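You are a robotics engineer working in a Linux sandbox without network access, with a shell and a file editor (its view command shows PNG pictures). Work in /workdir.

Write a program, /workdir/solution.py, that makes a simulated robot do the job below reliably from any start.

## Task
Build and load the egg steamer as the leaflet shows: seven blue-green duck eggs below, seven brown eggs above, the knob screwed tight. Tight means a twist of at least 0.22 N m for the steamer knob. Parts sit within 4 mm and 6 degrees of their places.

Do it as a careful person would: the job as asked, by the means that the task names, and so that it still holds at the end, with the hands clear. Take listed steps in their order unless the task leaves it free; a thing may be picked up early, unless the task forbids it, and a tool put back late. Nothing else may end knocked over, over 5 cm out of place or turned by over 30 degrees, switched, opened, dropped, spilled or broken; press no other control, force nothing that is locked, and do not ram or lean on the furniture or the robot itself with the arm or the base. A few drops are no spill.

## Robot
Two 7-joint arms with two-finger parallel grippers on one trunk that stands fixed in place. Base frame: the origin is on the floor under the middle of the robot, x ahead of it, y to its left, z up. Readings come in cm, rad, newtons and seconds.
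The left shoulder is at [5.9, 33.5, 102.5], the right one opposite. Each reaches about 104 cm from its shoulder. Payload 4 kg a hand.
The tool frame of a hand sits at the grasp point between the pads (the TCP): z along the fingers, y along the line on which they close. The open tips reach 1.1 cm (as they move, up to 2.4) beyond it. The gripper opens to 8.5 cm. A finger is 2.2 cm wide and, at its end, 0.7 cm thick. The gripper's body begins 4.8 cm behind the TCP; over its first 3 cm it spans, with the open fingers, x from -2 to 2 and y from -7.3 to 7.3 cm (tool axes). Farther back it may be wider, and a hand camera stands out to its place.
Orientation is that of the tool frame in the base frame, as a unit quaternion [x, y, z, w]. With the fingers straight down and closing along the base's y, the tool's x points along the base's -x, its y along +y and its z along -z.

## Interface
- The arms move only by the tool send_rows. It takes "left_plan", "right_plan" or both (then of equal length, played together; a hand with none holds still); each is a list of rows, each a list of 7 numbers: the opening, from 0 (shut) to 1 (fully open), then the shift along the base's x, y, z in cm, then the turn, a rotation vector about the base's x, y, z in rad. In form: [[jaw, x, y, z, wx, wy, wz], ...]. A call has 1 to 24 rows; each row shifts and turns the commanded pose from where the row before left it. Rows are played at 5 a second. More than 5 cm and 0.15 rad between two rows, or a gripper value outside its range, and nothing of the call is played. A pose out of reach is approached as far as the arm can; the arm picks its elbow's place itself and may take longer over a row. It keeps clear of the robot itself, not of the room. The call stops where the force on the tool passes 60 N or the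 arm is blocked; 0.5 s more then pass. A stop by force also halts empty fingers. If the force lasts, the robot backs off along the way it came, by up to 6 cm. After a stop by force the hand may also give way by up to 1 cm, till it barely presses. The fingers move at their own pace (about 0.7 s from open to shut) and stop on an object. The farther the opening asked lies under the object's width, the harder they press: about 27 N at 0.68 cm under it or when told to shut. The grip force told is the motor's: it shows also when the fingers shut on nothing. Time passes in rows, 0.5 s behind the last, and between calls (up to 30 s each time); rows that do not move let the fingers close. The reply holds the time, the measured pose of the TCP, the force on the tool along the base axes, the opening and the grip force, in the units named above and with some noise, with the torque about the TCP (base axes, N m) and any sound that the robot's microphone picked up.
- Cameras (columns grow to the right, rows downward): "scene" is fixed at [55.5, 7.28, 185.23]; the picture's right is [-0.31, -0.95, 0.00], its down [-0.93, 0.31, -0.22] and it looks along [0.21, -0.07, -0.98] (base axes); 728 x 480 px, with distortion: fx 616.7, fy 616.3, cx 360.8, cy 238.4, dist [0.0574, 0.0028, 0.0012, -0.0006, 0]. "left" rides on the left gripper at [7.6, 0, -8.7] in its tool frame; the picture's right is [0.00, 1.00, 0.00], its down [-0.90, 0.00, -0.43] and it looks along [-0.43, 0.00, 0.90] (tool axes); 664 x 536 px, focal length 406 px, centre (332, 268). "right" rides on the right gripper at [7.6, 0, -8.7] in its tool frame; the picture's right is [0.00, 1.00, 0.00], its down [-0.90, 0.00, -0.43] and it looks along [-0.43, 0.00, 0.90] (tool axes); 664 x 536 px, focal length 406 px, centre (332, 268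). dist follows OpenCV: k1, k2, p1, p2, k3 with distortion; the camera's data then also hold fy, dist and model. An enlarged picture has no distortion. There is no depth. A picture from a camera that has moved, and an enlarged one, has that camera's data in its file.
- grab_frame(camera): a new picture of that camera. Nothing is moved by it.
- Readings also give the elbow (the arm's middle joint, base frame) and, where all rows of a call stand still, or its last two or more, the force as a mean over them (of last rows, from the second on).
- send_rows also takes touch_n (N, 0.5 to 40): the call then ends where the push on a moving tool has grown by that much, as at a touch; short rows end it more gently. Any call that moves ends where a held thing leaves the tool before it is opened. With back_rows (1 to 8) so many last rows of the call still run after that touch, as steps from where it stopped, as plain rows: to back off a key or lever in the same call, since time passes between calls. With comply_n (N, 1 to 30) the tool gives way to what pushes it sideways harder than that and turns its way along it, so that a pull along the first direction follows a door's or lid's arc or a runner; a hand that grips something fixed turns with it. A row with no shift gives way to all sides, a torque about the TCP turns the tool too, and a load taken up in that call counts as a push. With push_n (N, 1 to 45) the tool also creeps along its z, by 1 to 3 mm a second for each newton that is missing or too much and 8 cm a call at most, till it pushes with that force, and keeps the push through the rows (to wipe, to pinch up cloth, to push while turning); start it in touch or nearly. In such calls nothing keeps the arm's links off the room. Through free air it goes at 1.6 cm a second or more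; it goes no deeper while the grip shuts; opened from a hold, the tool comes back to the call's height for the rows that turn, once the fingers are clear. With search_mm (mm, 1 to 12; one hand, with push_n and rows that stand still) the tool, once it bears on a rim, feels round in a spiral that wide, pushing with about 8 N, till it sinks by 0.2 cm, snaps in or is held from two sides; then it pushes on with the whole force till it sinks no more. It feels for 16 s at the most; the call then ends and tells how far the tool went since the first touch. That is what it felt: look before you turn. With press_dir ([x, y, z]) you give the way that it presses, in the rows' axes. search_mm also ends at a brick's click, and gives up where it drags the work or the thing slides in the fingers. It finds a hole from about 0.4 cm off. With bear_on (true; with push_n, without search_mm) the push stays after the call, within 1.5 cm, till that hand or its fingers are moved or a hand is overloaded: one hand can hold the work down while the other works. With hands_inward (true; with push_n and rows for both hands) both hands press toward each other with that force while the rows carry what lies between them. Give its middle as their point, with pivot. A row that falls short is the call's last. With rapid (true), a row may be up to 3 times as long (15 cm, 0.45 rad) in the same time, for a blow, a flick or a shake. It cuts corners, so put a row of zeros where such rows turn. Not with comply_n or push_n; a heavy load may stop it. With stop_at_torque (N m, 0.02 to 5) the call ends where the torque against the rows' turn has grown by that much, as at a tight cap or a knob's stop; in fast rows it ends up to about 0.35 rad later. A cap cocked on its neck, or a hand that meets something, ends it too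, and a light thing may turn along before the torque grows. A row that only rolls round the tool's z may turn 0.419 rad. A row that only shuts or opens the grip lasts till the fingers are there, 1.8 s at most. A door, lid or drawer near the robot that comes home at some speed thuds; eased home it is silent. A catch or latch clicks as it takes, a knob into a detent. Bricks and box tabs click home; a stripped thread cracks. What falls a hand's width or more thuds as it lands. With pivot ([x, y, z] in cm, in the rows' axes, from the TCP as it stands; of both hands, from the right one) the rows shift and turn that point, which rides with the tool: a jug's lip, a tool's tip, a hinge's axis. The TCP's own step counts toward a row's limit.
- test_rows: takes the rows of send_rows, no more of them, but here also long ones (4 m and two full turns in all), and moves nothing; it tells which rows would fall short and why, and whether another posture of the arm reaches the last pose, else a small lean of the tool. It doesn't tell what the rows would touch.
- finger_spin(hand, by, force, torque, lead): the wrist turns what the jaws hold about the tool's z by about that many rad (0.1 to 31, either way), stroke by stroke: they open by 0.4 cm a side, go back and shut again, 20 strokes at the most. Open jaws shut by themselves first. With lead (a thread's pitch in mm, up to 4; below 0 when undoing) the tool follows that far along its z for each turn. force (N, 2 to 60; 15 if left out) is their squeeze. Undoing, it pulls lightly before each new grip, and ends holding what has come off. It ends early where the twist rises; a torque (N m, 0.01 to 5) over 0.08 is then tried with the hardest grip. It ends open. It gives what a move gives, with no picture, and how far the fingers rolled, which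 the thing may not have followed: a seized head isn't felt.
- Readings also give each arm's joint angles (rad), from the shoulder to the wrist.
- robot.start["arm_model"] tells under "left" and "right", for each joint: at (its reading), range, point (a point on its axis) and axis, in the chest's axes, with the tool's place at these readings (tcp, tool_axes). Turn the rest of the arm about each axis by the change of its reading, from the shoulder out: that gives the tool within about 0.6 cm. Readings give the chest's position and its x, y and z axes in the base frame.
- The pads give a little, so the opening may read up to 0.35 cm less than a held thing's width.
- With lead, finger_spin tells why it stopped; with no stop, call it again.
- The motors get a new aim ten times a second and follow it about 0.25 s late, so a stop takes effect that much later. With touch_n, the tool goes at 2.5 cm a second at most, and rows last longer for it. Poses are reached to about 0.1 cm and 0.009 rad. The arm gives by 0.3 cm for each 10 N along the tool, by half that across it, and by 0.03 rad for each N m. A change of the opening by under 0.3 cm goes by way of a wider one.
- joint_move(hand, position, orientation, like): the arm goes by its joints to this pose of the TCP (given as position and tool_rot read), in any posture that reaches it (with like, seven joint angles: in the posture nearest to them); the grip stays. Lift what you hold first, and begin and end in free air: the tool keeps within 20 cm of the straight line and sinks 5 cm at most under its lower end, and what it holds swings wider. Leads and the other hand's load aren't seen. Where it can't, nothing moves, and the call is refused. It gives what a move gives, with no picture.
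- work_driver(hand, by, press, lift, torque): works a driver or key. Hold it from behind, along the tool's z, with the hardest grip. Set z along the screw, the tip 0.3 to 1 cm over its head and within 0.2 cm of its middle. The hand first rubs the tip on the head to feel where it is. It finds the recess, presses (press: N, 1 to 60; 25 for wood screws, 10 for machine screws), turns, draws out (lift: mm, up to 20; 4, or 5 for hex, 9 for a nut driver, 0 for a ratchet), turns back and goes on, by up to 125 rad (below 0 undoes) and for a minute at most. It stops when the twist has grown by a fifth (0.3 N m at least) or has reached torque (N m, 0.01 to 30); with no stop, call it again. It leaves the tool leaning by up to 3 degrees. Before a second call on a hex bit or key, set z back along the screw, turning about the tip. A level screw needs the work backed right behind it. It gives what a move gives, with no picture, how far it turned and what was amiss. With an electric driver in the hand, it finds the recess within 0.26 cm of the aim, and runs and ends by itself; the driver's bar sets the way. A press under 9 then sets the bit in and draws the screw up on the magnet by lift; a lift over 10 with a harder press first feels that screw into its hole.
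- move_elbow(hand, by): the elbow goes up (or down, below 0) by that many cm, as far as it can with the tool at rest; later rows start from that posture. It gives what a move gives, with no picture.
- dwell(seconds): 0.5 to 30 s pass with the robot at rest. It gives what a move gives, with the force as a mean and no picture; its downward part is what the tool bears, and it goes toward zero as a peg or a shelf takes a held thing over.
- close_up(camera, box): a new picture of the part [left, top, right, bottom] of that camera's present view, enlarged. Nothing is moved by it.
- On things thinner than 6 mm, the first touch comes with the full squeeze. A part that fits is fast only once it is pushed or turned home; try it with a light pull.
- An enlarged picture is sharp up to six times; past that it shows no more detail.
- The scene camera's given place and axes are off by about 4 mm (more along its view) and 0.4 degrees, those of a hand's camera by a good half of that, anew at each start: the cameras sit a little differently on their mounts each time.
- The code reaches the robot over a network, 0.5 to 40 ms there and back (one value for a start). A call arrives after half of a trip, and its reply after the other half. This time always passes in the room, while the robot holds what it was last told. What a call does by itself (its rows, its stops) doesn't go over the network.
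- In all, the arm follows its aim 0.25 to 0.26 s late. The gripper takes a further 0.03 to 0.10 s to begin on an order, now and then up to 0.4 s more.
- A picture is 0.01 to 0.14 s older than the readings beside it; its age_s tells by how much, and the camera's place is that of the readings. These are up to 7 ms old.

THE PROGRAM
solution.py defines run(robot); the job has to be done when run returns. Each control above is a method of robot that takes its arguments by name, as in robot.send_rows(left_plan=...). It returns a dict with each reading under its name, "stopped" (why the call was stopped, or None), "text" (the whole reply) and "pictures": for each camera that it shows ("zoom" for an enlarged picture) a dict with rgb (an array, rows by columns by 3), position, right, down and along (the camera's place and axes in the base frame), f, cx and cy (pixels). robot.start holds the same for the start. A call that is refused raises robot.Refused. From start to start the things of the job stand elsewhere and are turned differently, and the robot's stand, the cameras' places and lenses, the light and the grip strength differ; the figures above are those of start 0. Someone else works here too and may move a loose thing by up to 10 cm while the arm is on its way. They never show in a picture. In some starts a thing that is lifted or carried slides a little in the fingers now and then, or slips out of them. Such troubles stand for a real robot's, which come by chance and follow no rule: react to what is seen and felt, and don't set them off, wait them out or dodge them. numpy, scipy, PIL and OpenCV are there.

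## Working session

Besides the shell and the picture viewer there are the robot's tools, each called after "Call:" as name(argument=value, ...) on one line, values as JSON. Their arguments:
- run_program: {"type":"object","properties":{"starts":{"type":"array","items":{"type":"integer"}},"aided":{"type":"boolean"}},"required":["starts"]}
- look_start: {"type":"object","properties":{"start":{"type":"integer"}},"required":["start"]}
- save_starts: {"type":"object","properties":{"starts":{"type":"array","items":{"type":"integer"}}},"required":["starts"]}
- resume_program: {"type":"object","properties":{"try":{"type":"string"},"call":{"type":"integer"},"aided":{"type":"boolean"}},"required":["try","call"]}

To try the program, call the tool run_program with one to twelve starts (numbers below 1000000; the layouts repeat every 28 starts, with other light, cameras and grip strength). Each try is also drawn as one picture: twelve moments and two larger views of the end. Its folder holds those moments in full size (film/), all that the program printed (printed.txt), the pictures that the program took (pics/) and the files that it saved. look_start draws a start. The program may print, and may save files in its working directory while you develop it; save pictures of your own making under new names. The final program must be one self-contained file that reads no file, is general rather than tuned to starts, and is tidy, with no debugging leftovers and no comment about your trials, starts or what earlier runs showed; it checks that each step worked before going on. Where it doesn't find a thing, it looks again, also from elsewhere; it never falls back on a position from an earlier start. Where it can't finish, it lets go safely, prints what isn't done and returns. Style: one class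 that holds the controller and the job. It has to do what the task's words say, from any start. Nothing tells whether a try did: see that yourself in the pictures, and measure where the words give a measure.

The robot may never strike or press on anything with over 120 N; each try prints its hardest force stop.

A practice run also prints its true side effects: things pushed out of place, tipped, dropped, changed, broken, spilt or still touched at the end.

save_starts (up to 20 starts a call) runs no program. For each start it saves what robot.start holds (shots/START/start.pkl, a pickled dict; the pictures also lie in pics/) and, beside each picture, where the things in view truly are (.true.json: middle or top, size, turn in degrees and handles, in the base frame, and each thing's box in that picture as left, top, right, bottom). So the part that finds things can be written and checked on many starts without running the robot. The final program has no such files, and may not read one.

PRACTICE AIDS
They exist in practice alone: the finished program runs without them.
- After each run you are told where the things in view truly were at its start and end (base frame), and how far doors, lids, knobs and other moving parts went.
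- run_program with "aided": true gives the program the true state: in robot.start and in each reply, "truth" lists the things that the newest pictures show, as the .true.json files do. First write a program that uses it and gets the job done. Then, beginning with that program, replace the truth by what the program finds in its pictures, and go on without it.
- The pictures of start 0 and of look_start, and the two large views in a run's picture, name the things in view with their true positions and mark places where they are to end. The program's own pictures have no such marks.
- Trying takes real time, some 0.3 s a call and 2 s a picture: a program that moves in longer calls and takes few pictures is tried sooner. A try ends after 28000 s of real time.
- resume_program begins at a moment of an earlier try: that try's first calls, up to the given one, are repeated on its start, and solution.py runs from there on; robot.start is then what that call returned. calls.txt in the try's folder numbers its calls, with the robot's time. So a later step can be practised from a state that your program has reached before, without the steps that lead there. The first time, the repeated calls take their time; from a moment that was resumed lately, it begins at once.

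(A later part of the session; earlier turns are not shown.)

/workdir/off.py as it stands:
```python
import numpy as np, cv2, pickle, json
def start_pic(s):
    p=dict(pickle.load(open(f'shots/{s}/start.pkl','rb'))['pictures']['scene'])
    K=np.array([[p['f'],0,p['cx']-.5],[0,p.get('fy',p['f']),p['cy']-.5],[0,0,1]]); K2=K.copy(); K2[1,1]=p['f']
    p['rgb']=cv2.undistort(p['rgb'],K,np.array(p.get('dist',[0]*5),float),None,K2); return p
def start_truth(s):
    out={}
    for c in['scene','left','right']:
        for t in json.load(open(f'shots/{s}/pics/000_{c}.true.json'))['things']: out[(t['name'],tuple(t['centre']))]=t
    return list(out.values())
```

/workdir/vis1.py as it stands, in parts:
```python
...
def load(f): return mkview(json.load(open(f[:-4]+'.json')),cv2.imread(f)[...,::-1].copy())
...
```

View /workdir/start0/pics/000_scene.png

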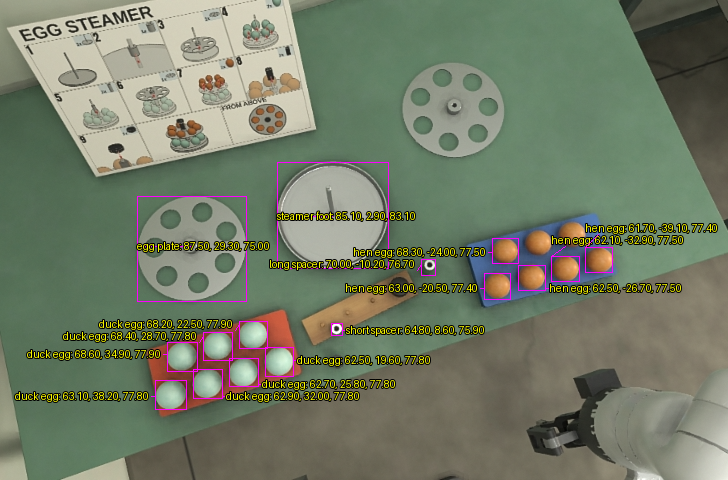

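```bash
cd /workdir; cat mont.py; ls shots/1 shots/1/pics tmp pics | head -80; python3 mont.py tmp/m1.png 3 0.9 shots/{1,2,3,4,5,6}/pics/000_scene.png; python3 mont.py tmp/m2.png 3 0.9 shots/{7,8,9,10,11,12,13}/pics/000_scene.png; python3 -c "
import pickle
s=pickle.load(open('shots/0/start.pkl','rb'))
for k,v in s.items():
    if k!='pictures': print(k,repr(v)[:2500])
print({k:{kk:(vv if kk!='rgb' else vv.shape) for kk,vv in v.items()} for k,v in s['pictures'].items()})
"
```

```text
import sys
from PIL import Image, ImageDraw
def mont(files,out,cols=2,scale=1.0,label=True):
    ims=[Image.open(f).convert('RGB') for f in files]
    ims=[i.resize((int(i.width*scale),int(i.height*scale)),Image.LANCZOS) for i in ims]
    w=max(i.width for i in ims);h=max(i.height for i in ims)
    rows=(len(ims)+cols-1)//cols
    M=Image.new('RGB',(w*cols,h*rows))
    for k,i in enumerate(ims):
        if label: ImageDraw.Draw(i).text((3,3),files[k][-32:],fill=(255,255,0))
        M.paste(i,((k%cols)*w,(k//cols)*h))
    M.save(out)
if __name__=='__main__':
    mont(sys.argv[4:],sys.argv[1],int(sys.argv[2]),float(sys.argv[3]))
pics:

shots/1:
pics
start.pkl

shots/1/pics:
000_left.json
000_left.png
000_left.true.json
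000_right.json
000_right.png
000_right.true.json
000_scene.json
000_scene.png
000_scene.true.json

tmp:
a.png
b.png
stopped None
text 't: 0.0\nleft_position: [42.48, 17.58, 106.18]\nleft_tool_rot: [0.0, 1.0, 0.0, 0.0]\nleft_wrist_force: [0.7, -0.4, 0.1]\nleft_wrist_torque: [0.01, -0.01, -0.03]\nleft_gripper_width: 8.51\nleft_grip_force: 0.0\nleft_joint angles: [-0.101, 0.272, -0.656, 1.55, 0.168, 1.377, 2.573]\nleft_elbow: [16.87, 34.8, 143.12]\nright_position: [43.08, -16.06, 108.68]\nright_tool_rot: [0.0, 1.0, 0.0, 0.0]\nright_wrist_force: [0.5, -0.2, 0.1]\nright_wrist_torque: [0.02, 0.02, -0.04]\nright_gripper_width: 8.53\nright_grip_force: 0.0\nright_joint angles: [-0.134, 0.318, -0.784, 1.443, 0.223, 1.471, 2.496]\nright_elbow: [18.23, -35.47, 142.53]\nchest position: [-0.01, 0.01, 102.48]\nchest axes: [[1.0, 0.0, 0.0], [0.0, 1.0, 0.0], [0.0, 0.0, 1.0]]'
t 0.0
left_position [42.48, 17.58, 106.18]
left_tool_rot [0.0, 1.0, 0.0, 0.0]
left_wrist_force [0.7, -0.4, 0.1]
left_wrist_torque [0.01, -0.01, -0.03]
left_gripper_width 8.51
left_grip_force 0.0
left_joint angles [-0.101, 0.272, -0.656, 1.55, 0.168, 1.377, 2.573]
left_elbow [16.87, 34.8, 143.12]
right_position [43.08, -16.06, 108.68]
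right_tool_rot [0.0, 1.0, 0.0, 0.0]
right_wrist_force [0.5, -0.2, 0.1]
right_wrist_torque [0.02, 0.02, -0.04]
right_gripper_width 8.53
right_grip_force 0.0
right_joint angles [-0.134, 0.318, -0.784, 1.443, 0.223, 1.471, 2.496]
right_elbow [18.23, -35.47, 142.53]
chest position [-0.01, 0.01, 102.48]
chest axes [[1.0, 0.0, 0.0], [0.0, 1.0, 0.0], [0.0, 0.0, 1.0]]
arm_model {'left': {'at': [-0.10105, 0.27297, -0.65555, 1.5495, 0.16825, 1.37637, 2.57244], 'range': [[-3.05433, 3.05433], [-2.19911, 2.19911], [-3.05433, 3.05433], [0.03491, 2.53073], [-3.05433, 3.05433], [-2.04204, 2.04204], [-3.05433, 3.05433]], 'point': [[6.0, 33.0, -12.84], [5.95, 33.53, 0.0], [11.52, 34.74, 20.26], [16.84, 34.77, 40.62], [33.75, 23.21, 36.7], [42.49, 17.6, 34.66], [42.49, 17.58, 17.91]], 'axis': [[0.0, 0.0, -1.0], [-0.1009, 0.9949, 0.0], [0.2682, 0.0272, 0.963], [0.5041, 0.8479, -0.1643], [0.8265, -0.5288, -0.1931], [0.5389, 0.8424, 0.0], [0.0001, -0.0001, -1.0]], 'slides': [False, False, False, False, False, False, False], 'tcp': [42.49, 17.58, 3.71], 'tool_axes': [[-1.0, -0.0001, -0.0001], [-0.0001, 1.0, -0.0001], [0.0001, -0.0001, -1.0]]}, 'right': {'at': [-0.13491, 0.31713, -0.78365, 1.44391, 0.22288, 1.47131, 2.49582], 'range': [[-3.05433, 3.05433], [-2.19911, 2.19911], [-3.05433, 3.05433], [0.03491, 2.53073], [-3.05433, 3.05433], [-2.04204, 2.04204], [-3.05433, 3.05433]], 'point': [[6.0, -33.0, -12.84], [5.93, -33.53, 0.0], [12.34, -35.05, 19.99], [18.48, -35.43, 40.12], [34.68, -22.44, 38.2], [43.09, -16.08, 37.15], [43.09, -16.06, 20.4]], 'axis': [[0.0, 0.0, 1.0], [0.1346, 0.9909, 0.0], [-0.309, 0.042, -0.9501], [-0.5693, 0.7921, 0.2201], [-0.7948, -0.5987, 0.0989], [-0.6017, 0.7987, 0.0001], [-0.0003, -0.0004, 1.0]], 'slides': [False, False, False, False, False, False, False], 'tcp':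 [43.09, -16.06, 6.2], 'tool_axes': [[-1.0, 0.0001, -0.0003], [0.0001, 1.0, 0.0004], [0.0003, 0.0004, -1.0]]}}
{'scene': {'position': array([ 55.5 ,   7.28, 185.23]), 'right': array([-0.3148, -0.9492,  0.    ]), 'down': array([-0.9257,  0.307 , -0.2209]), 'along': array([ 0.2097, -0.0696, -0.9753]), 'f': 616.7, 'cx': 360.8, 'cy': 238.4, 'fy': 616.3, 'dist': array([ 0.0574,  0.0028,  0.0012, -0.0006,  0.    ]), 'model': 'radial', 'age_s': 0.074, 'rgb': (480, 728, 3)}, 'right': {'position': array([ 35.51, -16.06, 117.37]), 'right': array([-2.0e-04,  1.0e+00,  1.5e-03]), 'down': array([ 9.025e-01, -5.000e-04,  4.307e-01]), 'along': array([ 0.4307,  0.0015, -0.9025]), 'f': 406.0, 'cx': 332.0, 'cy': 268.0, 'age_s': 0.026, 'rgb': (536, 664, 3)}, 'left': {'position': array([ 34.92,  17.55, 114.81]), 'right': array([0.   , 1.   , 0.001]), 'down': array([ 9.025e-01, -5.000e-04,  4.307e-01]), 'along': array([ 4.307e-01,  9.000e-04, -9.025e-01]), 'f': 406.0, 'cx': 332.0, 'cy': 268.0, 'age_s': 0.029, 'rgb': (536, 664, 3)}}
```

View /workdir/tmp/m1.png

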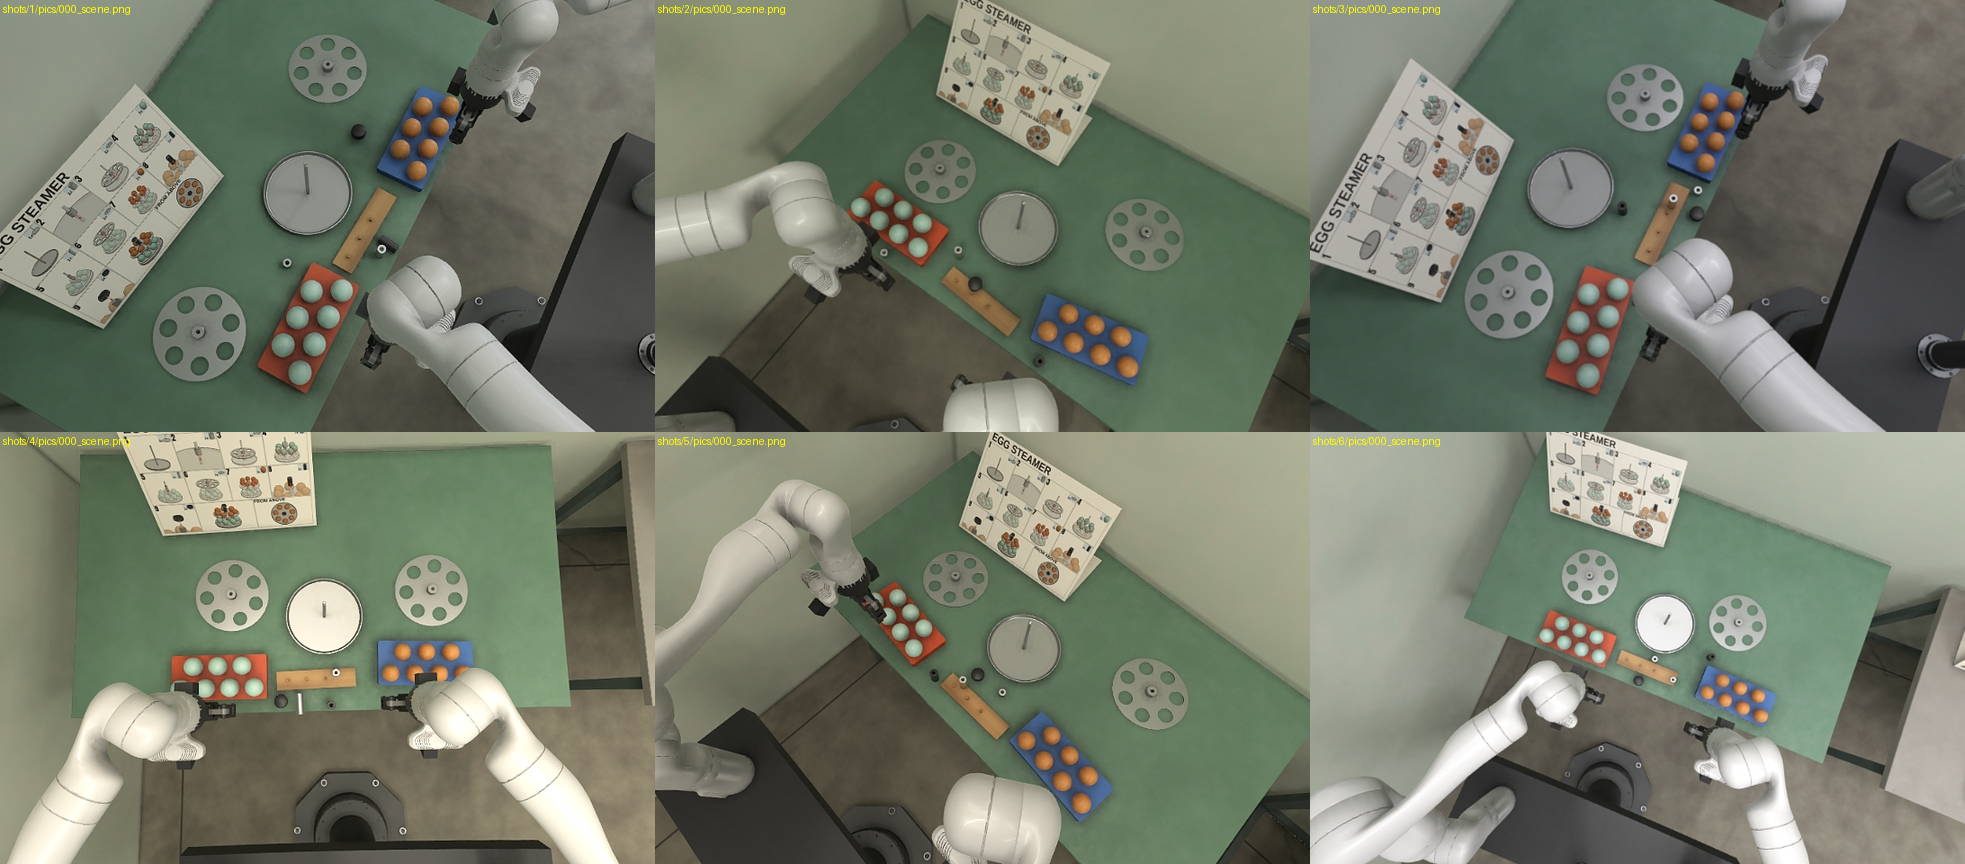

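View /workdir/tmp/m2.png

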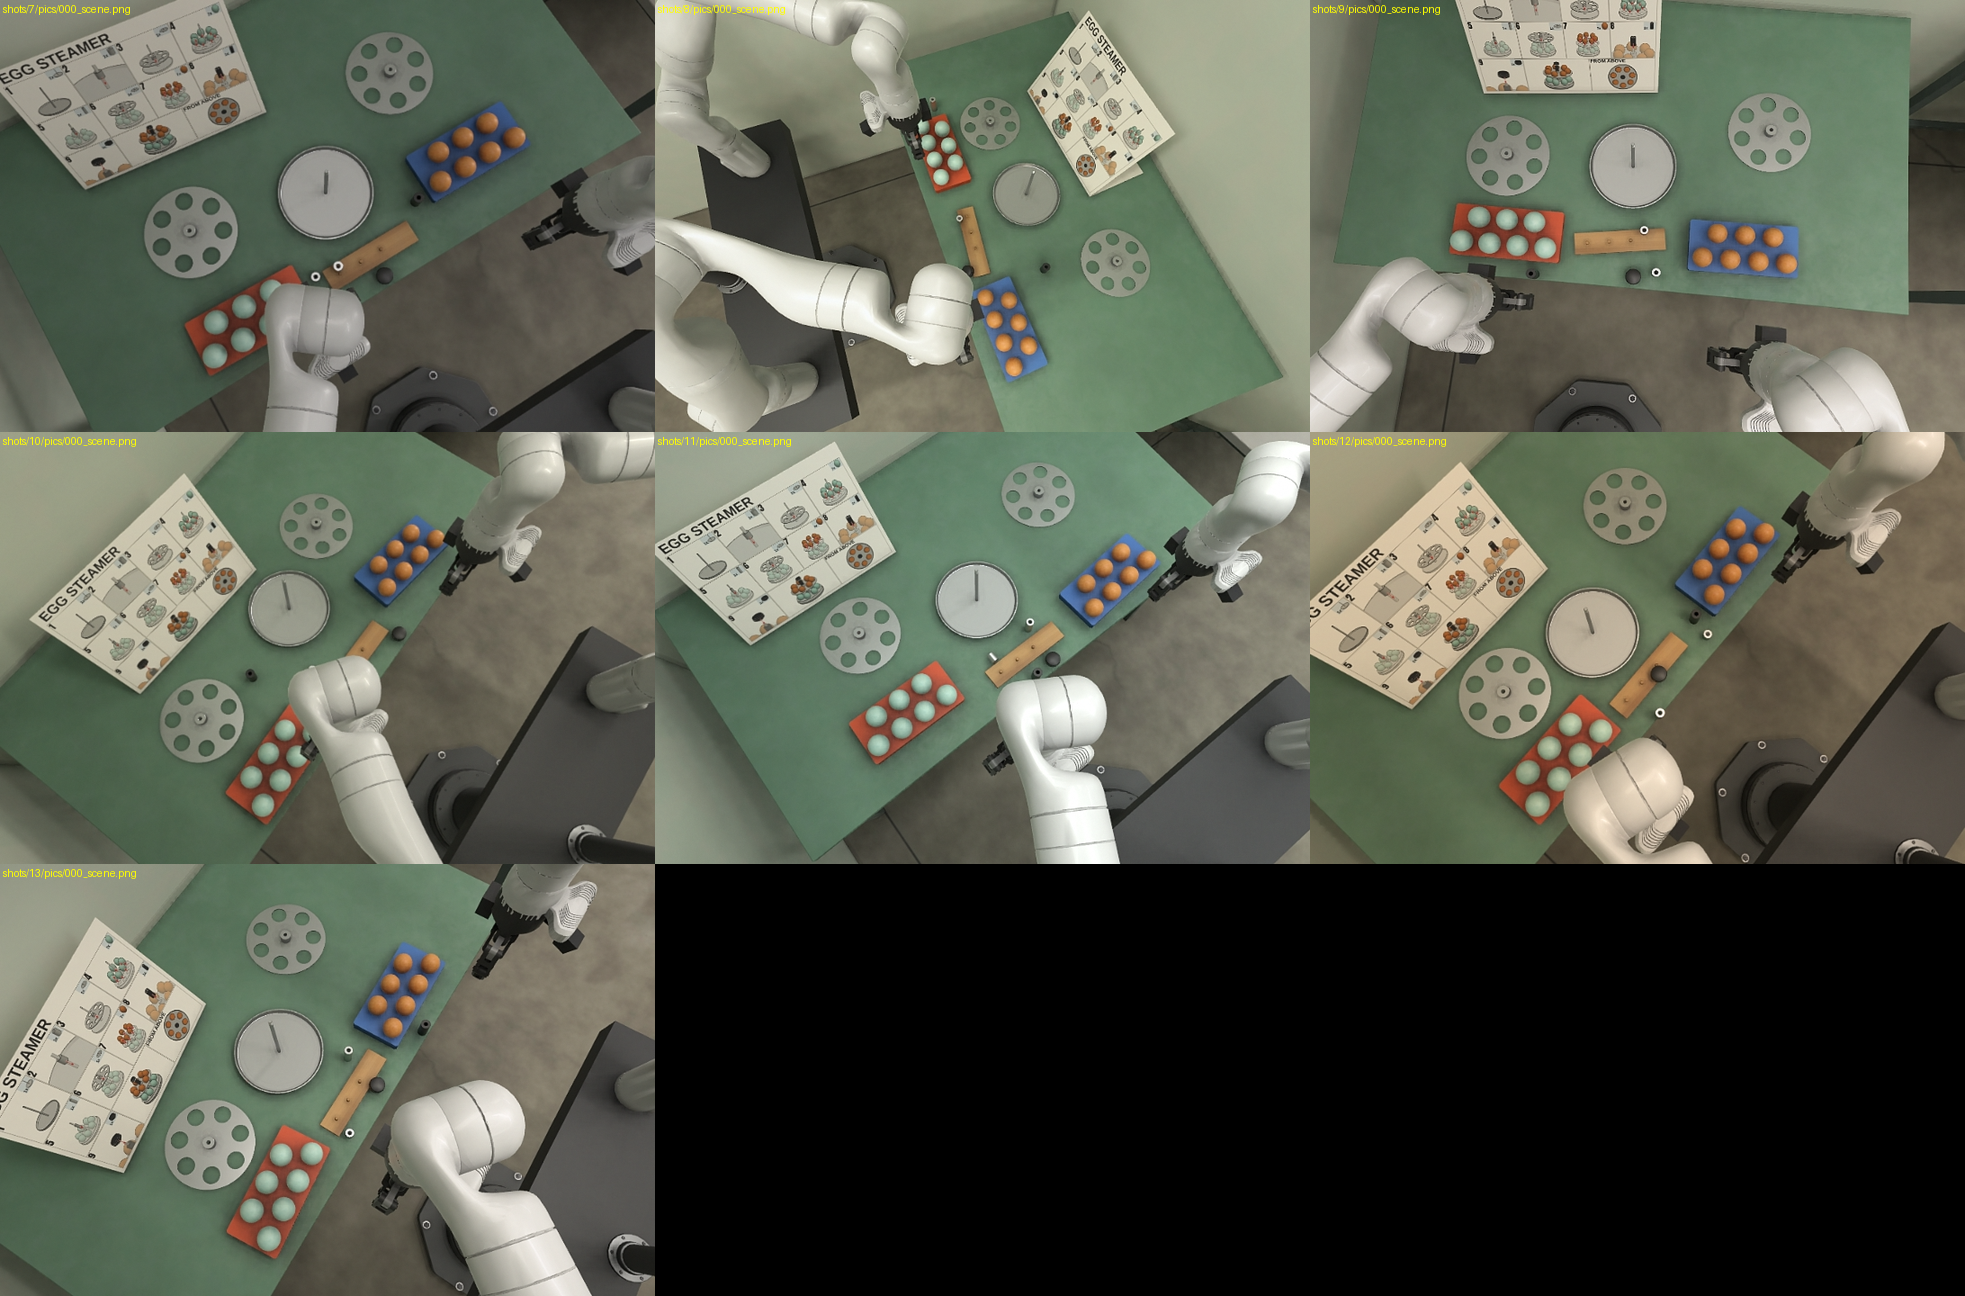

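```bash
cd /workdir; python3 -c "
from off import *
for s in range(14):
    T=start_truth(s)
    print(s,[(t['name'][:9],t['centre'],t.get('tilt'),t.get('turn')) for t in T if 'egg' not in t['name'] or 'plate' in t['name']])
print(start_truth(0)[:4])
"; ls runs/007_start0 runs/006_start0; tail -30 runs/006_start0/printed.txt; head -20 runs/006_start0/calls.txt; sed -n '/def run/,$p' solution.py
```

```text
0 [('steamer f', [85.1, 2.9, 83.1], 0, None), ('short spa', [64.8, 8.6, 75.9], 0, None), ('egg plate', [87.5, 29.3, 75.0], 0, None), ('long spac', [70.0, -10.2, 76.7], 0, None)]
1 [('steamer f', [75.8, 3.0, 83.1], 0, None), ('short spa', [71.8, 19.9, 75.1], 0, None), ('egg plate', [81.1, 41.5, 75.0], 0, None), ('long spac', [54.7, 8.2, 76.7], 0, None)]
2 [('steamer f', [82.8, 5.4, 83.1], 0, None), ('short spa', [57.5, 29.0, 75.1], 0, None), ('egg plate', [84.7, 32.2, 75.0], 0, None), ('long spac', [68.0, 13.5, 76.7], 0, None)]
3 [('steamer f', [82.6, 1.5, 83.1], 0, None), ('short spa', [55.0, -11.0, 75.1], 0, None), ('egg plate', [82.9, 29.7, 75.0], 0, None), ('long spac', [59.0, -5.0, 77.5], 0, None)]
4 [('steamer f', [76.3, 8.9, 83.1], 0, None), ('short spa', [61.0, 6.1, 75.9], 0, None), ('egg plate', [82.7, 33.7, 75.0], 0, None), ('long spac', [53.1, 15.9, 74.9], 90, None)]
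5 [('steamer f', [80.5, 6.0, 83.1], 0, None), ('short spa', [66.8, 1.0, 75.1], 0, None), ('egg plate', [82.9, 36.3, 75.0], 0, None), ('long spac', [60.9, 9.8, 77.5], 0, None)]
6 [('steamer f', [80.0, 5.0, 83.1], 0, None), ('short spa', [63.0, -4.4, 75.9], 0, None), ('egg plate', [85.8, 35.6, 75.0], 0, None), ('long spac', [67.0, 3.9, 76.7], 0, None)]
7 [('steamer f', [75.0, -3.9, 83.1], 0, None), ('short spa', [60.6, 7.2, 75.1], 0, None), ('egg plate', [82.5, 24.9, 75.0], 0, None), ('long spac', [59.8, 2.4, 77.5], 0, None)]
8 [('steamer f', [80.9, -5.8, 83.1], 0, None), ('short spa', [59.0, -6.6, 75.9], 0, None), ('egg plate', [79.6, 21.7, 75.0], 0, None), ('long spac', [64.1, 33.1, 76.7], 0, None)]
9 [('steamer f', [84.4, -5.5, 83.1], 0, None), ('short spa', [69.2, -9.5, 75.9], 0, None), ('egg plate', [84.6, 24.3, 75.0], 0, None), ('long spac', [59.9, -12.9, 76.7], 0, None)]
10 [('steamer f', [79.8, -5.6, 83.1], 0, None), ('short spa', [65.4, 4.0, 75.1], 0, None), ('egg plate', [79.5, 28.8, 75.0], 0, None), ('long spac', [54.5, 9.9, 76.7], 0, None)]
11 [('steamer f', [76.7, 0.6, 83.1], 0, None), ('short spa', [62.5, 6.8, 74.9], 90, None), ('egg plate', [87.2, 28.7, 75.0], 0, None), ('long spac', [63.1, -4.8, 76.7], 0, None)]
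12 [('steamer f', [74.1, 7.3, 83.1], 0, None), ('short spa', [54.5, -8.8, 75.1], 0, None), ('egg plate', [79.5, 29.5, 75.0], 0, None), ('long spac', [51.3, 11.5, 76.7], 0, None)]
13 [('steamer f', [78.1, 0.9, 83.1], 0, None), ('short spa', [54.3, 8.8, 75.1], 0, None), ('egg plate', [79.1, 26.6, 75.0], 0, None), ('long spac', [63.9, -6.2, 76.7], 0, None)]
[{'name': 'steamer foot', 'centre': [85.1, 2.9, 83.1], 'size': [20.4, 20.4, 18.3], 'yaw': -99.0, 'tilt': 0, 'foot_top_z': [74.0, 92.3], 'box': [394, 396, 511, 536]}, {'name': 'short spacer', 'centre': [64.8, 8.6, 75.9], 'size': [1.9, 1.9, 2.2], 'yaw': -87.0, 'tilt': 0, 'foot_top_z': [74.8, 77.0], 'box': [523, 329, 546, 352]}, {'name': 'duck egg', 'centre': [63.1, 38.2, 77.8], 'size': [6.0, 4.6, 4.7], 'yaw': 7.0, 'tilt': 90, 'foot_top_z': [74.8, 80.8]}, {'name': 'duck egg', 'centre': [62.9, 32.0, 77.8], 'size': [6.0, 4.6, 4.7], 'yaw': -11.0, 'tilt': 90, 'foot_top_z': [74.8, 80.8]}]
runs/006_start0:
calls.txt
film
film.png
pics
printed.txt
solution.py

runs/007_start0:
M.pkl
calls.txt
film
film.png
pics
printed.txt
solution.py
+x.03 56.3 [84.33  2.43 96.57] [ 0.878  0.196  0.426 -0.096] [0.7, 0.2, 0.1]
-x.03 57.0 [84.33  2.43 96.56] [ 0.878  0.196  0.426 -0.096] [-0.6, 0.2, 0.2]
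-x.03 57.8 [84.33  2.43 96.56] [ 0.878  0.196  0.426 -0.096] [0.0, -0.6, -0.2]
-x.03 58.5 [84.27  2.55 96.52] [ 0.878  0.196  0.426 -0.096] [0.2, 0.5, 0.6]
-x.03 59.3 [84.28  2.55 96.54] [ 0.878  0.196  0.426 -0.096] [0.1, -0.1, 0.1]
-x.03 60.0 [84.26  2.43 96.54] [ 0.878  0.196  0.426 -0.096] [0.9, 0.3, 0.3]
up 60.8 [84.2   2.45 97.14] [ 0.878  0.196  0.426 -0.096] [0.1, 0.2, -1.3]
dn 61.5 [84.21  2.42 96.49] [ 0.878  0.196  0.426 -0.096] [-0.2, 0.9, 0.1]
up 62.3 [84.21  2.4  97.12] [ 0.878  0.196  0.426 -0.096] [0.1, 0.3, -0.4]
dn 63.0 [84.21  2.41 96.51] [ 0.878  0.196  0.426 -0.096] [-1.0, -0.6, -0.1]
up 63.8 [84.16  2.44 97.07] [ 0.878  0.196  0.425 -0.096] [0.4, -0.7, -0.8]
dn 64.7 [84.09  2.45 96.53] [ 0.878  0.196  0.426 -0.096] [-0.5, 0.9, 0.0]
touch 66.5 [84.26  2.49 95.66] [ 0.877  0.195  0.428 -0.097] [1.1, 0.1, 0.4]
stopped in row 6 (right hand): the force on the tool changed by as much as was asked; the commanded pose now lies on the row's line, as far along as the tool got
search 75.5 [84.38  2.59 87.66] [ 0.877  0.195  0.428 -0.096] [-0.2, -0.6, -0.6]
None
: [[1.0, 0.0, 0.0], [0.0, 1.0, 0.0], [0.0, 0.0, 1.0]]
   T {'name': 'steamer foot', 'centre': [85.1, 2.9, 83.1], 'size': [20.4, 20.4, 18.3], 'yaw': -99.0, 'tilt': 0, 'foot_top_z': [74.0, 92.3]}
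   T {'name': 'short spacer', 'centre': [85.1, 3.0, 85.4], 'size': [1.9, 1.9, 2.2], 'yaw': -94.0, 'tilt': 1, 'foot_top_z': [84.3, 86.5]}
   T {'name': 'egg plate', 'centre': [87.5, 29.3, 75.0], 'size': [19.6, 19.6, 2.0], 'yaw': 8.0, 'tilt': 0, 'foot_top_z': [74.0, 76.0]}
go right t=77.3 to [85.236  2.993 84.   ] err [ 0.01  -0.04  -0.088] 0.00 F [0.2, 0.0, 0.7] w 1.8 g 21.4 stop None
   q right [0.401, 1.066, -0.035, 1.162, 0.223, 0.005, -0.188] [40.1, -18.86, 122.87]
go right t=79.5 to [85.236  2.993 80.   ] err [-0.016 -0.008  0.012] 0.44 F [-0.1, 0.1, -0.2] w 1.8 g 16.4 stop None
   q right [0.429, 1.127, 0.014, 1.162, 0.201, -0.058, -0.204] [40.9, -17.48, 120.62]
go right t=81.7 to [85.236  2.993 75.5  ] err [-0.017  0.021  1.926] 0.34 F [-0.2, -1.3, 0.6] w 1.8 g 15.9 stop stopped in row 8 (right hand): the force on the tool changed by as much as was asked; the commanded pose now lies on the row's line, as far along as the tool got
   q right [0.422, 1.175, 0.007, 1.157, 0.202, -0.105, -0.199] [41.45, -17.76, 118.73]
   T {'name': 'steamer foot', 'centre': [85.1, 2.9, 83.1], 'size': [20.4, 20.4, 18.3], 'yaw': -99.0, 'tilt': 0, 'foot_top_z': [74.0, 92.3]}
   T {'name': 'short spacer', 'centre': [85.1, 3.0, 75.9], 'size': [1.9, 1.9, 2.2], 'yaw': -91.0, 'tilt': 0, 'foot_top_z': [74.8, 77.0]}
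   T {'name': 'egg plate', 'centre': [87.5, 29.3, 75.0], 'size': [19.6, 19.6, 2.0], 'yaw': 8.0, 'tilt': 0, 'foot_top_z': [74.0, 76.0]}
55.685062885284424
1 3.4 s send_rows
2 6.7 s send_rows
3 10.1 s send_rows
4 13.4 s send_rows
5 16.7 s send_rows
6 17.7 s dwell
7 18.8 s dwell
8 19.8 s dwell
9 20.8 s dwell
10 21.6 s send_rows
11 22.6 s dwell
12 23.4 s send_rows
13 24.4 s dwell
14 25.1 s send_rows
15 25.2 s grab_frame
16 26.3 s send_rows
17 27.4 s dwell
18 28.1 s send_rows
19 29.2 s dwell
20 29.9 s send_rows
def run(robot):
    b=B(robot); t=time.time(); h='right'; d=1.2; b.jaw[h]=1.2/8.5
    R=b.rot(h); b.grip(h,3.2)
    b.go(h,b.pos(h)-R.apply([0,0,6]))
    b.pic(h)
    b.go(h,[65,-15,100],frame(10,45,True),jaw=1)
    M={}
    for h,X,yaw,az0 in(('right',[98.05,-25.6,74],-0.03,5),('left',[87.5,29.3,74],0.35,-3)):
        V=[]
        for daz,tilt,dist in((0,35,32),(35,55,28),(-35,55,28),(0,70,26)):
            look(b,h,X,az0+daz,tilt,dist,jaw=1); tq(b,h)
            V.append(mkview(b.pic(h)))
        def model(x):
            W=[mounted(v,x[4:]) for v in V]
            return [(v,*plate(x[:3],UP,x[3],v['pos'])) for v in W]
        x,e,g=fit(model,np.r_[X,yaw,np.zeros(6)],[14,8,4,2,2],prior=lambda x:x[4:]/np.r_[[.5]*3,[.01]*3])
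        print(h,x[:7],np.degrees(x[7:]),e,g); M[h]=x
        if h=='right': b.go(h,[55,-30,100],frame(0,30,True))
    pickle.dump(M,open('M.pkl','wb'))
    h='left'; c=M[h][:2]; R=frame(-3,52,True); d=1.3
    g=np.r_[c,76.0]
    b.go(h,g+[0,0,4],R,tip=d,jaw=4/8.5); b.pic(h)
    r=b.go(h,g,R,tip=d,step=0.5,touch_n=4)
    b.grip(h,0); zoom_at(b,h,g,70)
    b.go(h,g+[0,0,3],R,tip=d,step=1); b.up(robot.dwell(seconds=1)); print(b.st['left_wrist_force'],b.st['left_wrist_torque'])
    truth(b)
    b.go(h,g+[0,0,20],R,tip=d)
    R=frame(-21,52,True); top=np.array([85.1,2.92,92.3+2.0])
    b.go(h,top+[0,0,1],R,tip=d,step=2.5); tq(b,h)
    b.go(h,top+[0,0,1],R,tip=d)
    zoom_at(b,h,top+[0,0,1],70); b.pic(h)
    truth(b)
    r=b.go(h,top+[0,0,-2],R,tip=d,step=0.3,touch_n=2)
    if r['stopped']:
        j=0;r=b.rows(h,[[j,0,0,0,0,0,0]]*3,push_n=4,search_mm=3,press_dir=[0,0,-1]); print(r['t'],r['stopped'],b.pos(h))
    truth(b)
    R=b.rot(h); p=b.pos(h)+R.apply([0,0,d])
    if p[2]>93.5: return
    r=b.go(h,[p[0],p[1],78],R,tip=d,step=0.5,touch_n=4); tq(b,h)
    b.pic(h)
    truth(b)
    b.grip(h,4)
    b.go(h,b.pos(h)-R.apply([0,0,8]))
    b.pic(h)
    truth(b)
    print(time.time()-t)
```

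```bash
cd /workdir; for r in 002 003 004 005 006 007; do echo $r; ls runs/${r}_start0/pics | grep png | tr '\n' ' '; echo; done; cat runs/005_start0/printed.txt | cut -c1-260 | tail -50
```

```text
002
000_left.png 000_right.png 000_scene.png 001_zoom.png 002_zoom.png 003_zoom.png 004_zoom.png 005_zoom.png 006_zoom.png 007_zoom.png 008_zoom.png 009_zoom.png 010_zoom.png 
003
000_left.png 000_right.png 000_scene.png 001_zoom.png 005_left.png 008_left.png 011_left.png 013_left.png 015_left.png 018_left.png 019_right.png 
004
000_left.png 000_right.png 000_scene.png 009_left.png 010_zoom.png 013_zoom.png 017_zoom.png 021_zoom.png 024_zoom.png 030_left.png 031_zoom.png 035_right.png 036_zoom.png 037_zoom.png 
005
000_left.png 000_right.png 000_scene.png 019_right.png 029_right.png 033_zoom.png 037_zoom.png 046_zoom.png 048_zoom.png 049_scene.png 
006
076_scene.png 081_right.png 082_scene.png 
007
085_right.png 090_right.png 094_right.png 098_right.png 101_right.png 106_left.png 109_left.png 113_left.png 116_left.png 119_left.png 122_zoom.png 125_scene.png 129_zoom.png 130_left.png 131_scene.png 135_scene.png 
go right t=3.4 to [ 50. -25. 100.] err [-0.08  0.02 -0.06] 0.16 F [-0.3, -0.6, -0.2] w 8.53 g 0.0 stop None
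go left t=6.7 to [ 45.  25. 105.] err [ 0.04 -0.06  0.01] 0.30 F [0.5, 0.6, -0.3] w 8.51 g 0.1 stop None
go left t=10.1 to [ 50.  35. 100.] err [-0.13  0.08  0.02] 0.43 F [0.7, 0.2, -0.2] w 8.51 g 0.0 stop None
   q left [-0.07, 0.241, -0.019, 1.749, -0.002, 0.983, 0.052] [16.07, 34.11, 143.22]
go right t=13.6 to [ 55. -25. 100.] err [-0.04 -0.03 -0.04] 0.19 F [0.4, 0.4, -0.3] w 8.53 g 0.1 stop None
   q right [0.157, 0.365, -0.031, 1.576, 0.052, 1.028, -0.209] [20.86, -31.11, 141.84]
go right t=16.8 to [64.8  8.6 86.7] err [ 0.091 -0.089 -0.024] 0.34 F [0.3, -0.6, -0.6] w 3.46 g 0.2 stop None
   q right [0.707, 0.77, 0.143, 1.785, 0.213, -0.321, -0.274] [28.76, -14.43, 133.0]
[64.11  7.99 87.38] [ 0.858  0.27   0.417 -0.131] [0.2, -0.2, -1.2]
[64.11  7.99 87.4 ] [ 0.858  0.27   0.417 -0.131] [-0.9, -0.3, -0.4]
[64.11  7.99 87.39] [ 0.858  0.27   0.417 -0.131] [0.0, 0.1, 0.1]
   settled [ 0.084 -0.07  -0.052] 0.18345665226391192
go right t=21.7 to [64.8  8.6 86.7] err [-0.017 -0.041  0.055] 0.38 F [0.3, 0.0, -0.4] w 3.46 g 0.0 stop None
   settled [-0.017 -0.031  0.055] 0.3754479861124001
go right t=23.5 to [64.8  8.6 86.7] err [0.039 0.059 0.083] 0.46 F [0.1, 0.1, 0.4] w 3.46 g 0.0 stop None
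   settled [0.038 0.061 0.074] 0.38700641569743477
go right t=25.3 to [64.8  8.6 86.7] err [ 0.024  0.03  -0.022] 0.18 F [0.0, 0.2, -1.2] w 3.46 g 0.1 stop None
go right t=26.5 to [64.8  8.6 79.7] err [-0.146  0.04   0.028] 0.18 F [0.6, 0.2, 0.6] w 3.46 g 0.2 stop None
   settled [-0.186 -0.05   0.028] 0.18345665226391192
go right t=28.2 to [64.8  8.6 79.7] err [ 0.004  0.066 -0.057] 0.29 F [0.7, -0.3, 0.7] w 3.46 g 0.1 stop None
   settled [-0.007  0.089 -0.045] 0.3754479861124001
go right t=30.0 to [64.8  8.6 79.7] err [-0.058 -0.017  0.069] 0.17 F [0.1, -0.3, 0.9] w 3.46 g 0.0 stop None
   settled [-0.046 -0.03   0.048] 0.18345665226391192
go right t=31.8 to [64.8  8.6 79.7] err [ 0.094 -0.06  -0.062] 0.18 F [0.4, 0.1, 0.5] w 3.46 g 0.0 stop None
go right t=33.8 to [64.8  8.6 76.7] err [0.098 0.074 0.635] 0.26 F [0.4, -0.7, -0.6] w 3.46 g 0.0 stop stopped in row 6 (right hand): the force on the tool changed by as much as was asked; the commanded pose now lies on the row's line, as far along as the tool
   q right [0.742, 0.979, 0.192, 1.784, 0.155, -0.536, -0.274] [32.1, -9.54, 125.76]
grip right t=35.8 1.2 -> w 1.82 g 21.4 F [-0.4, 0.1, 2.0]
go right t=37.3 to [64.8  8.6 81.7] err [-0.009 -0.068 -0.073] 0.27 F [0.0, 0.1, 0.1] w 1.82 g 21.9 stop None
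go right t=39.1 to [64.8  8.6 96.7] err [ 0.121  0.192 -0.143] 0.27 F [0.1, -0.4, -0.8] w 1.82 g 21.7 stop None
go right t=41.0 to [82.1  1.5 95.2] err [-0.209 -0.073  0.145] 0.36 F [-1.1, 0.6, 0.5] w 1.82 g 21.9 stop None
   q right [0.382, 0.827, -0.075, 1.278, 0.279, 0.131, -0.227] [34.99, -21.89, 131.2]
go right t=42.2 to [85.1  2.9 95.2] err [ 0.108 -0.154  0.011] 0.21 F [0.2, -0.5, 0.1] w 1.82 g 21.0 stop None
   settled [ 0.088 -0.144  0.041] 0.21087441102322815
go right t=44.0 to [85.1  2.9 95.2] err [0.008 0.086 0.051] 0.21 F [-0.1, 1.8, -0.4] w 1.82 g 21.5 stop None
   settled [0.018 0.066 0.031] 0.21087441102322815
go right t=45.8 to [85.1  2.9 95.2] err [ 0.015  0.065 -0.059] 0.42 F [-0.6, 0.2, 0.1] w 1.82 g 21.7 stop None
   settled [ 0.016  0.062 -0.059] 0.28821319801532014
go right t=47.6 to [85.1  2.9 95.2] err [ 0.028 -0.013 -0.029] 0.13 F [0.2, -0.8, -0.3] w 1.82 g 21.0 stop None
go right t=48.9 to [85.1  2.9 92.2] err [-0.017 -0.07   2.768] 0.42 F [-0.3, -0.3, 0.5] w 1.82 g 21.3 stop stopped in row 4 (right hand): the force on the tool changed by as much as was asked; the commanded pose now lies on the row's line, as far along as the 
   T {'name': 'steamer foot', 'centre': [85.1, 2.9, 83.1], 'size': [20.4, 20.4, 18.3], 'yaw': -99.0, 'tilt': 0, 'foot_top_z': [74.0, 92.3]}
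   T {'name': 'short spacer', 'centre': [85.0, 2.8, 93.4], 'size': [1.9, 1.9, 2.2], 'yaw': -96.0, 'tilt': 1, 'foot_top_z': [92.3, 94.5]}
   T {'name': 'egg plate', 'centre': [87.5, 29.3, 75.0], 'size': [19.6, 19.6, 2.0], 'yaw': 8.0, 'tilt': 0, 'foot_top_z': [74.0, 76.0]}
```

```bash
cd /workdir; python3 mont.py tmp/m1.png 3 0.8 runs/004_start0/pics/{009_left,010_zoom,013_zoom,017_zoom,021_zoom,024_zoom}.png runs/005_start0/pics/{029_right,037_zoom,046_zoom}.png
```

```text
(no output)
```

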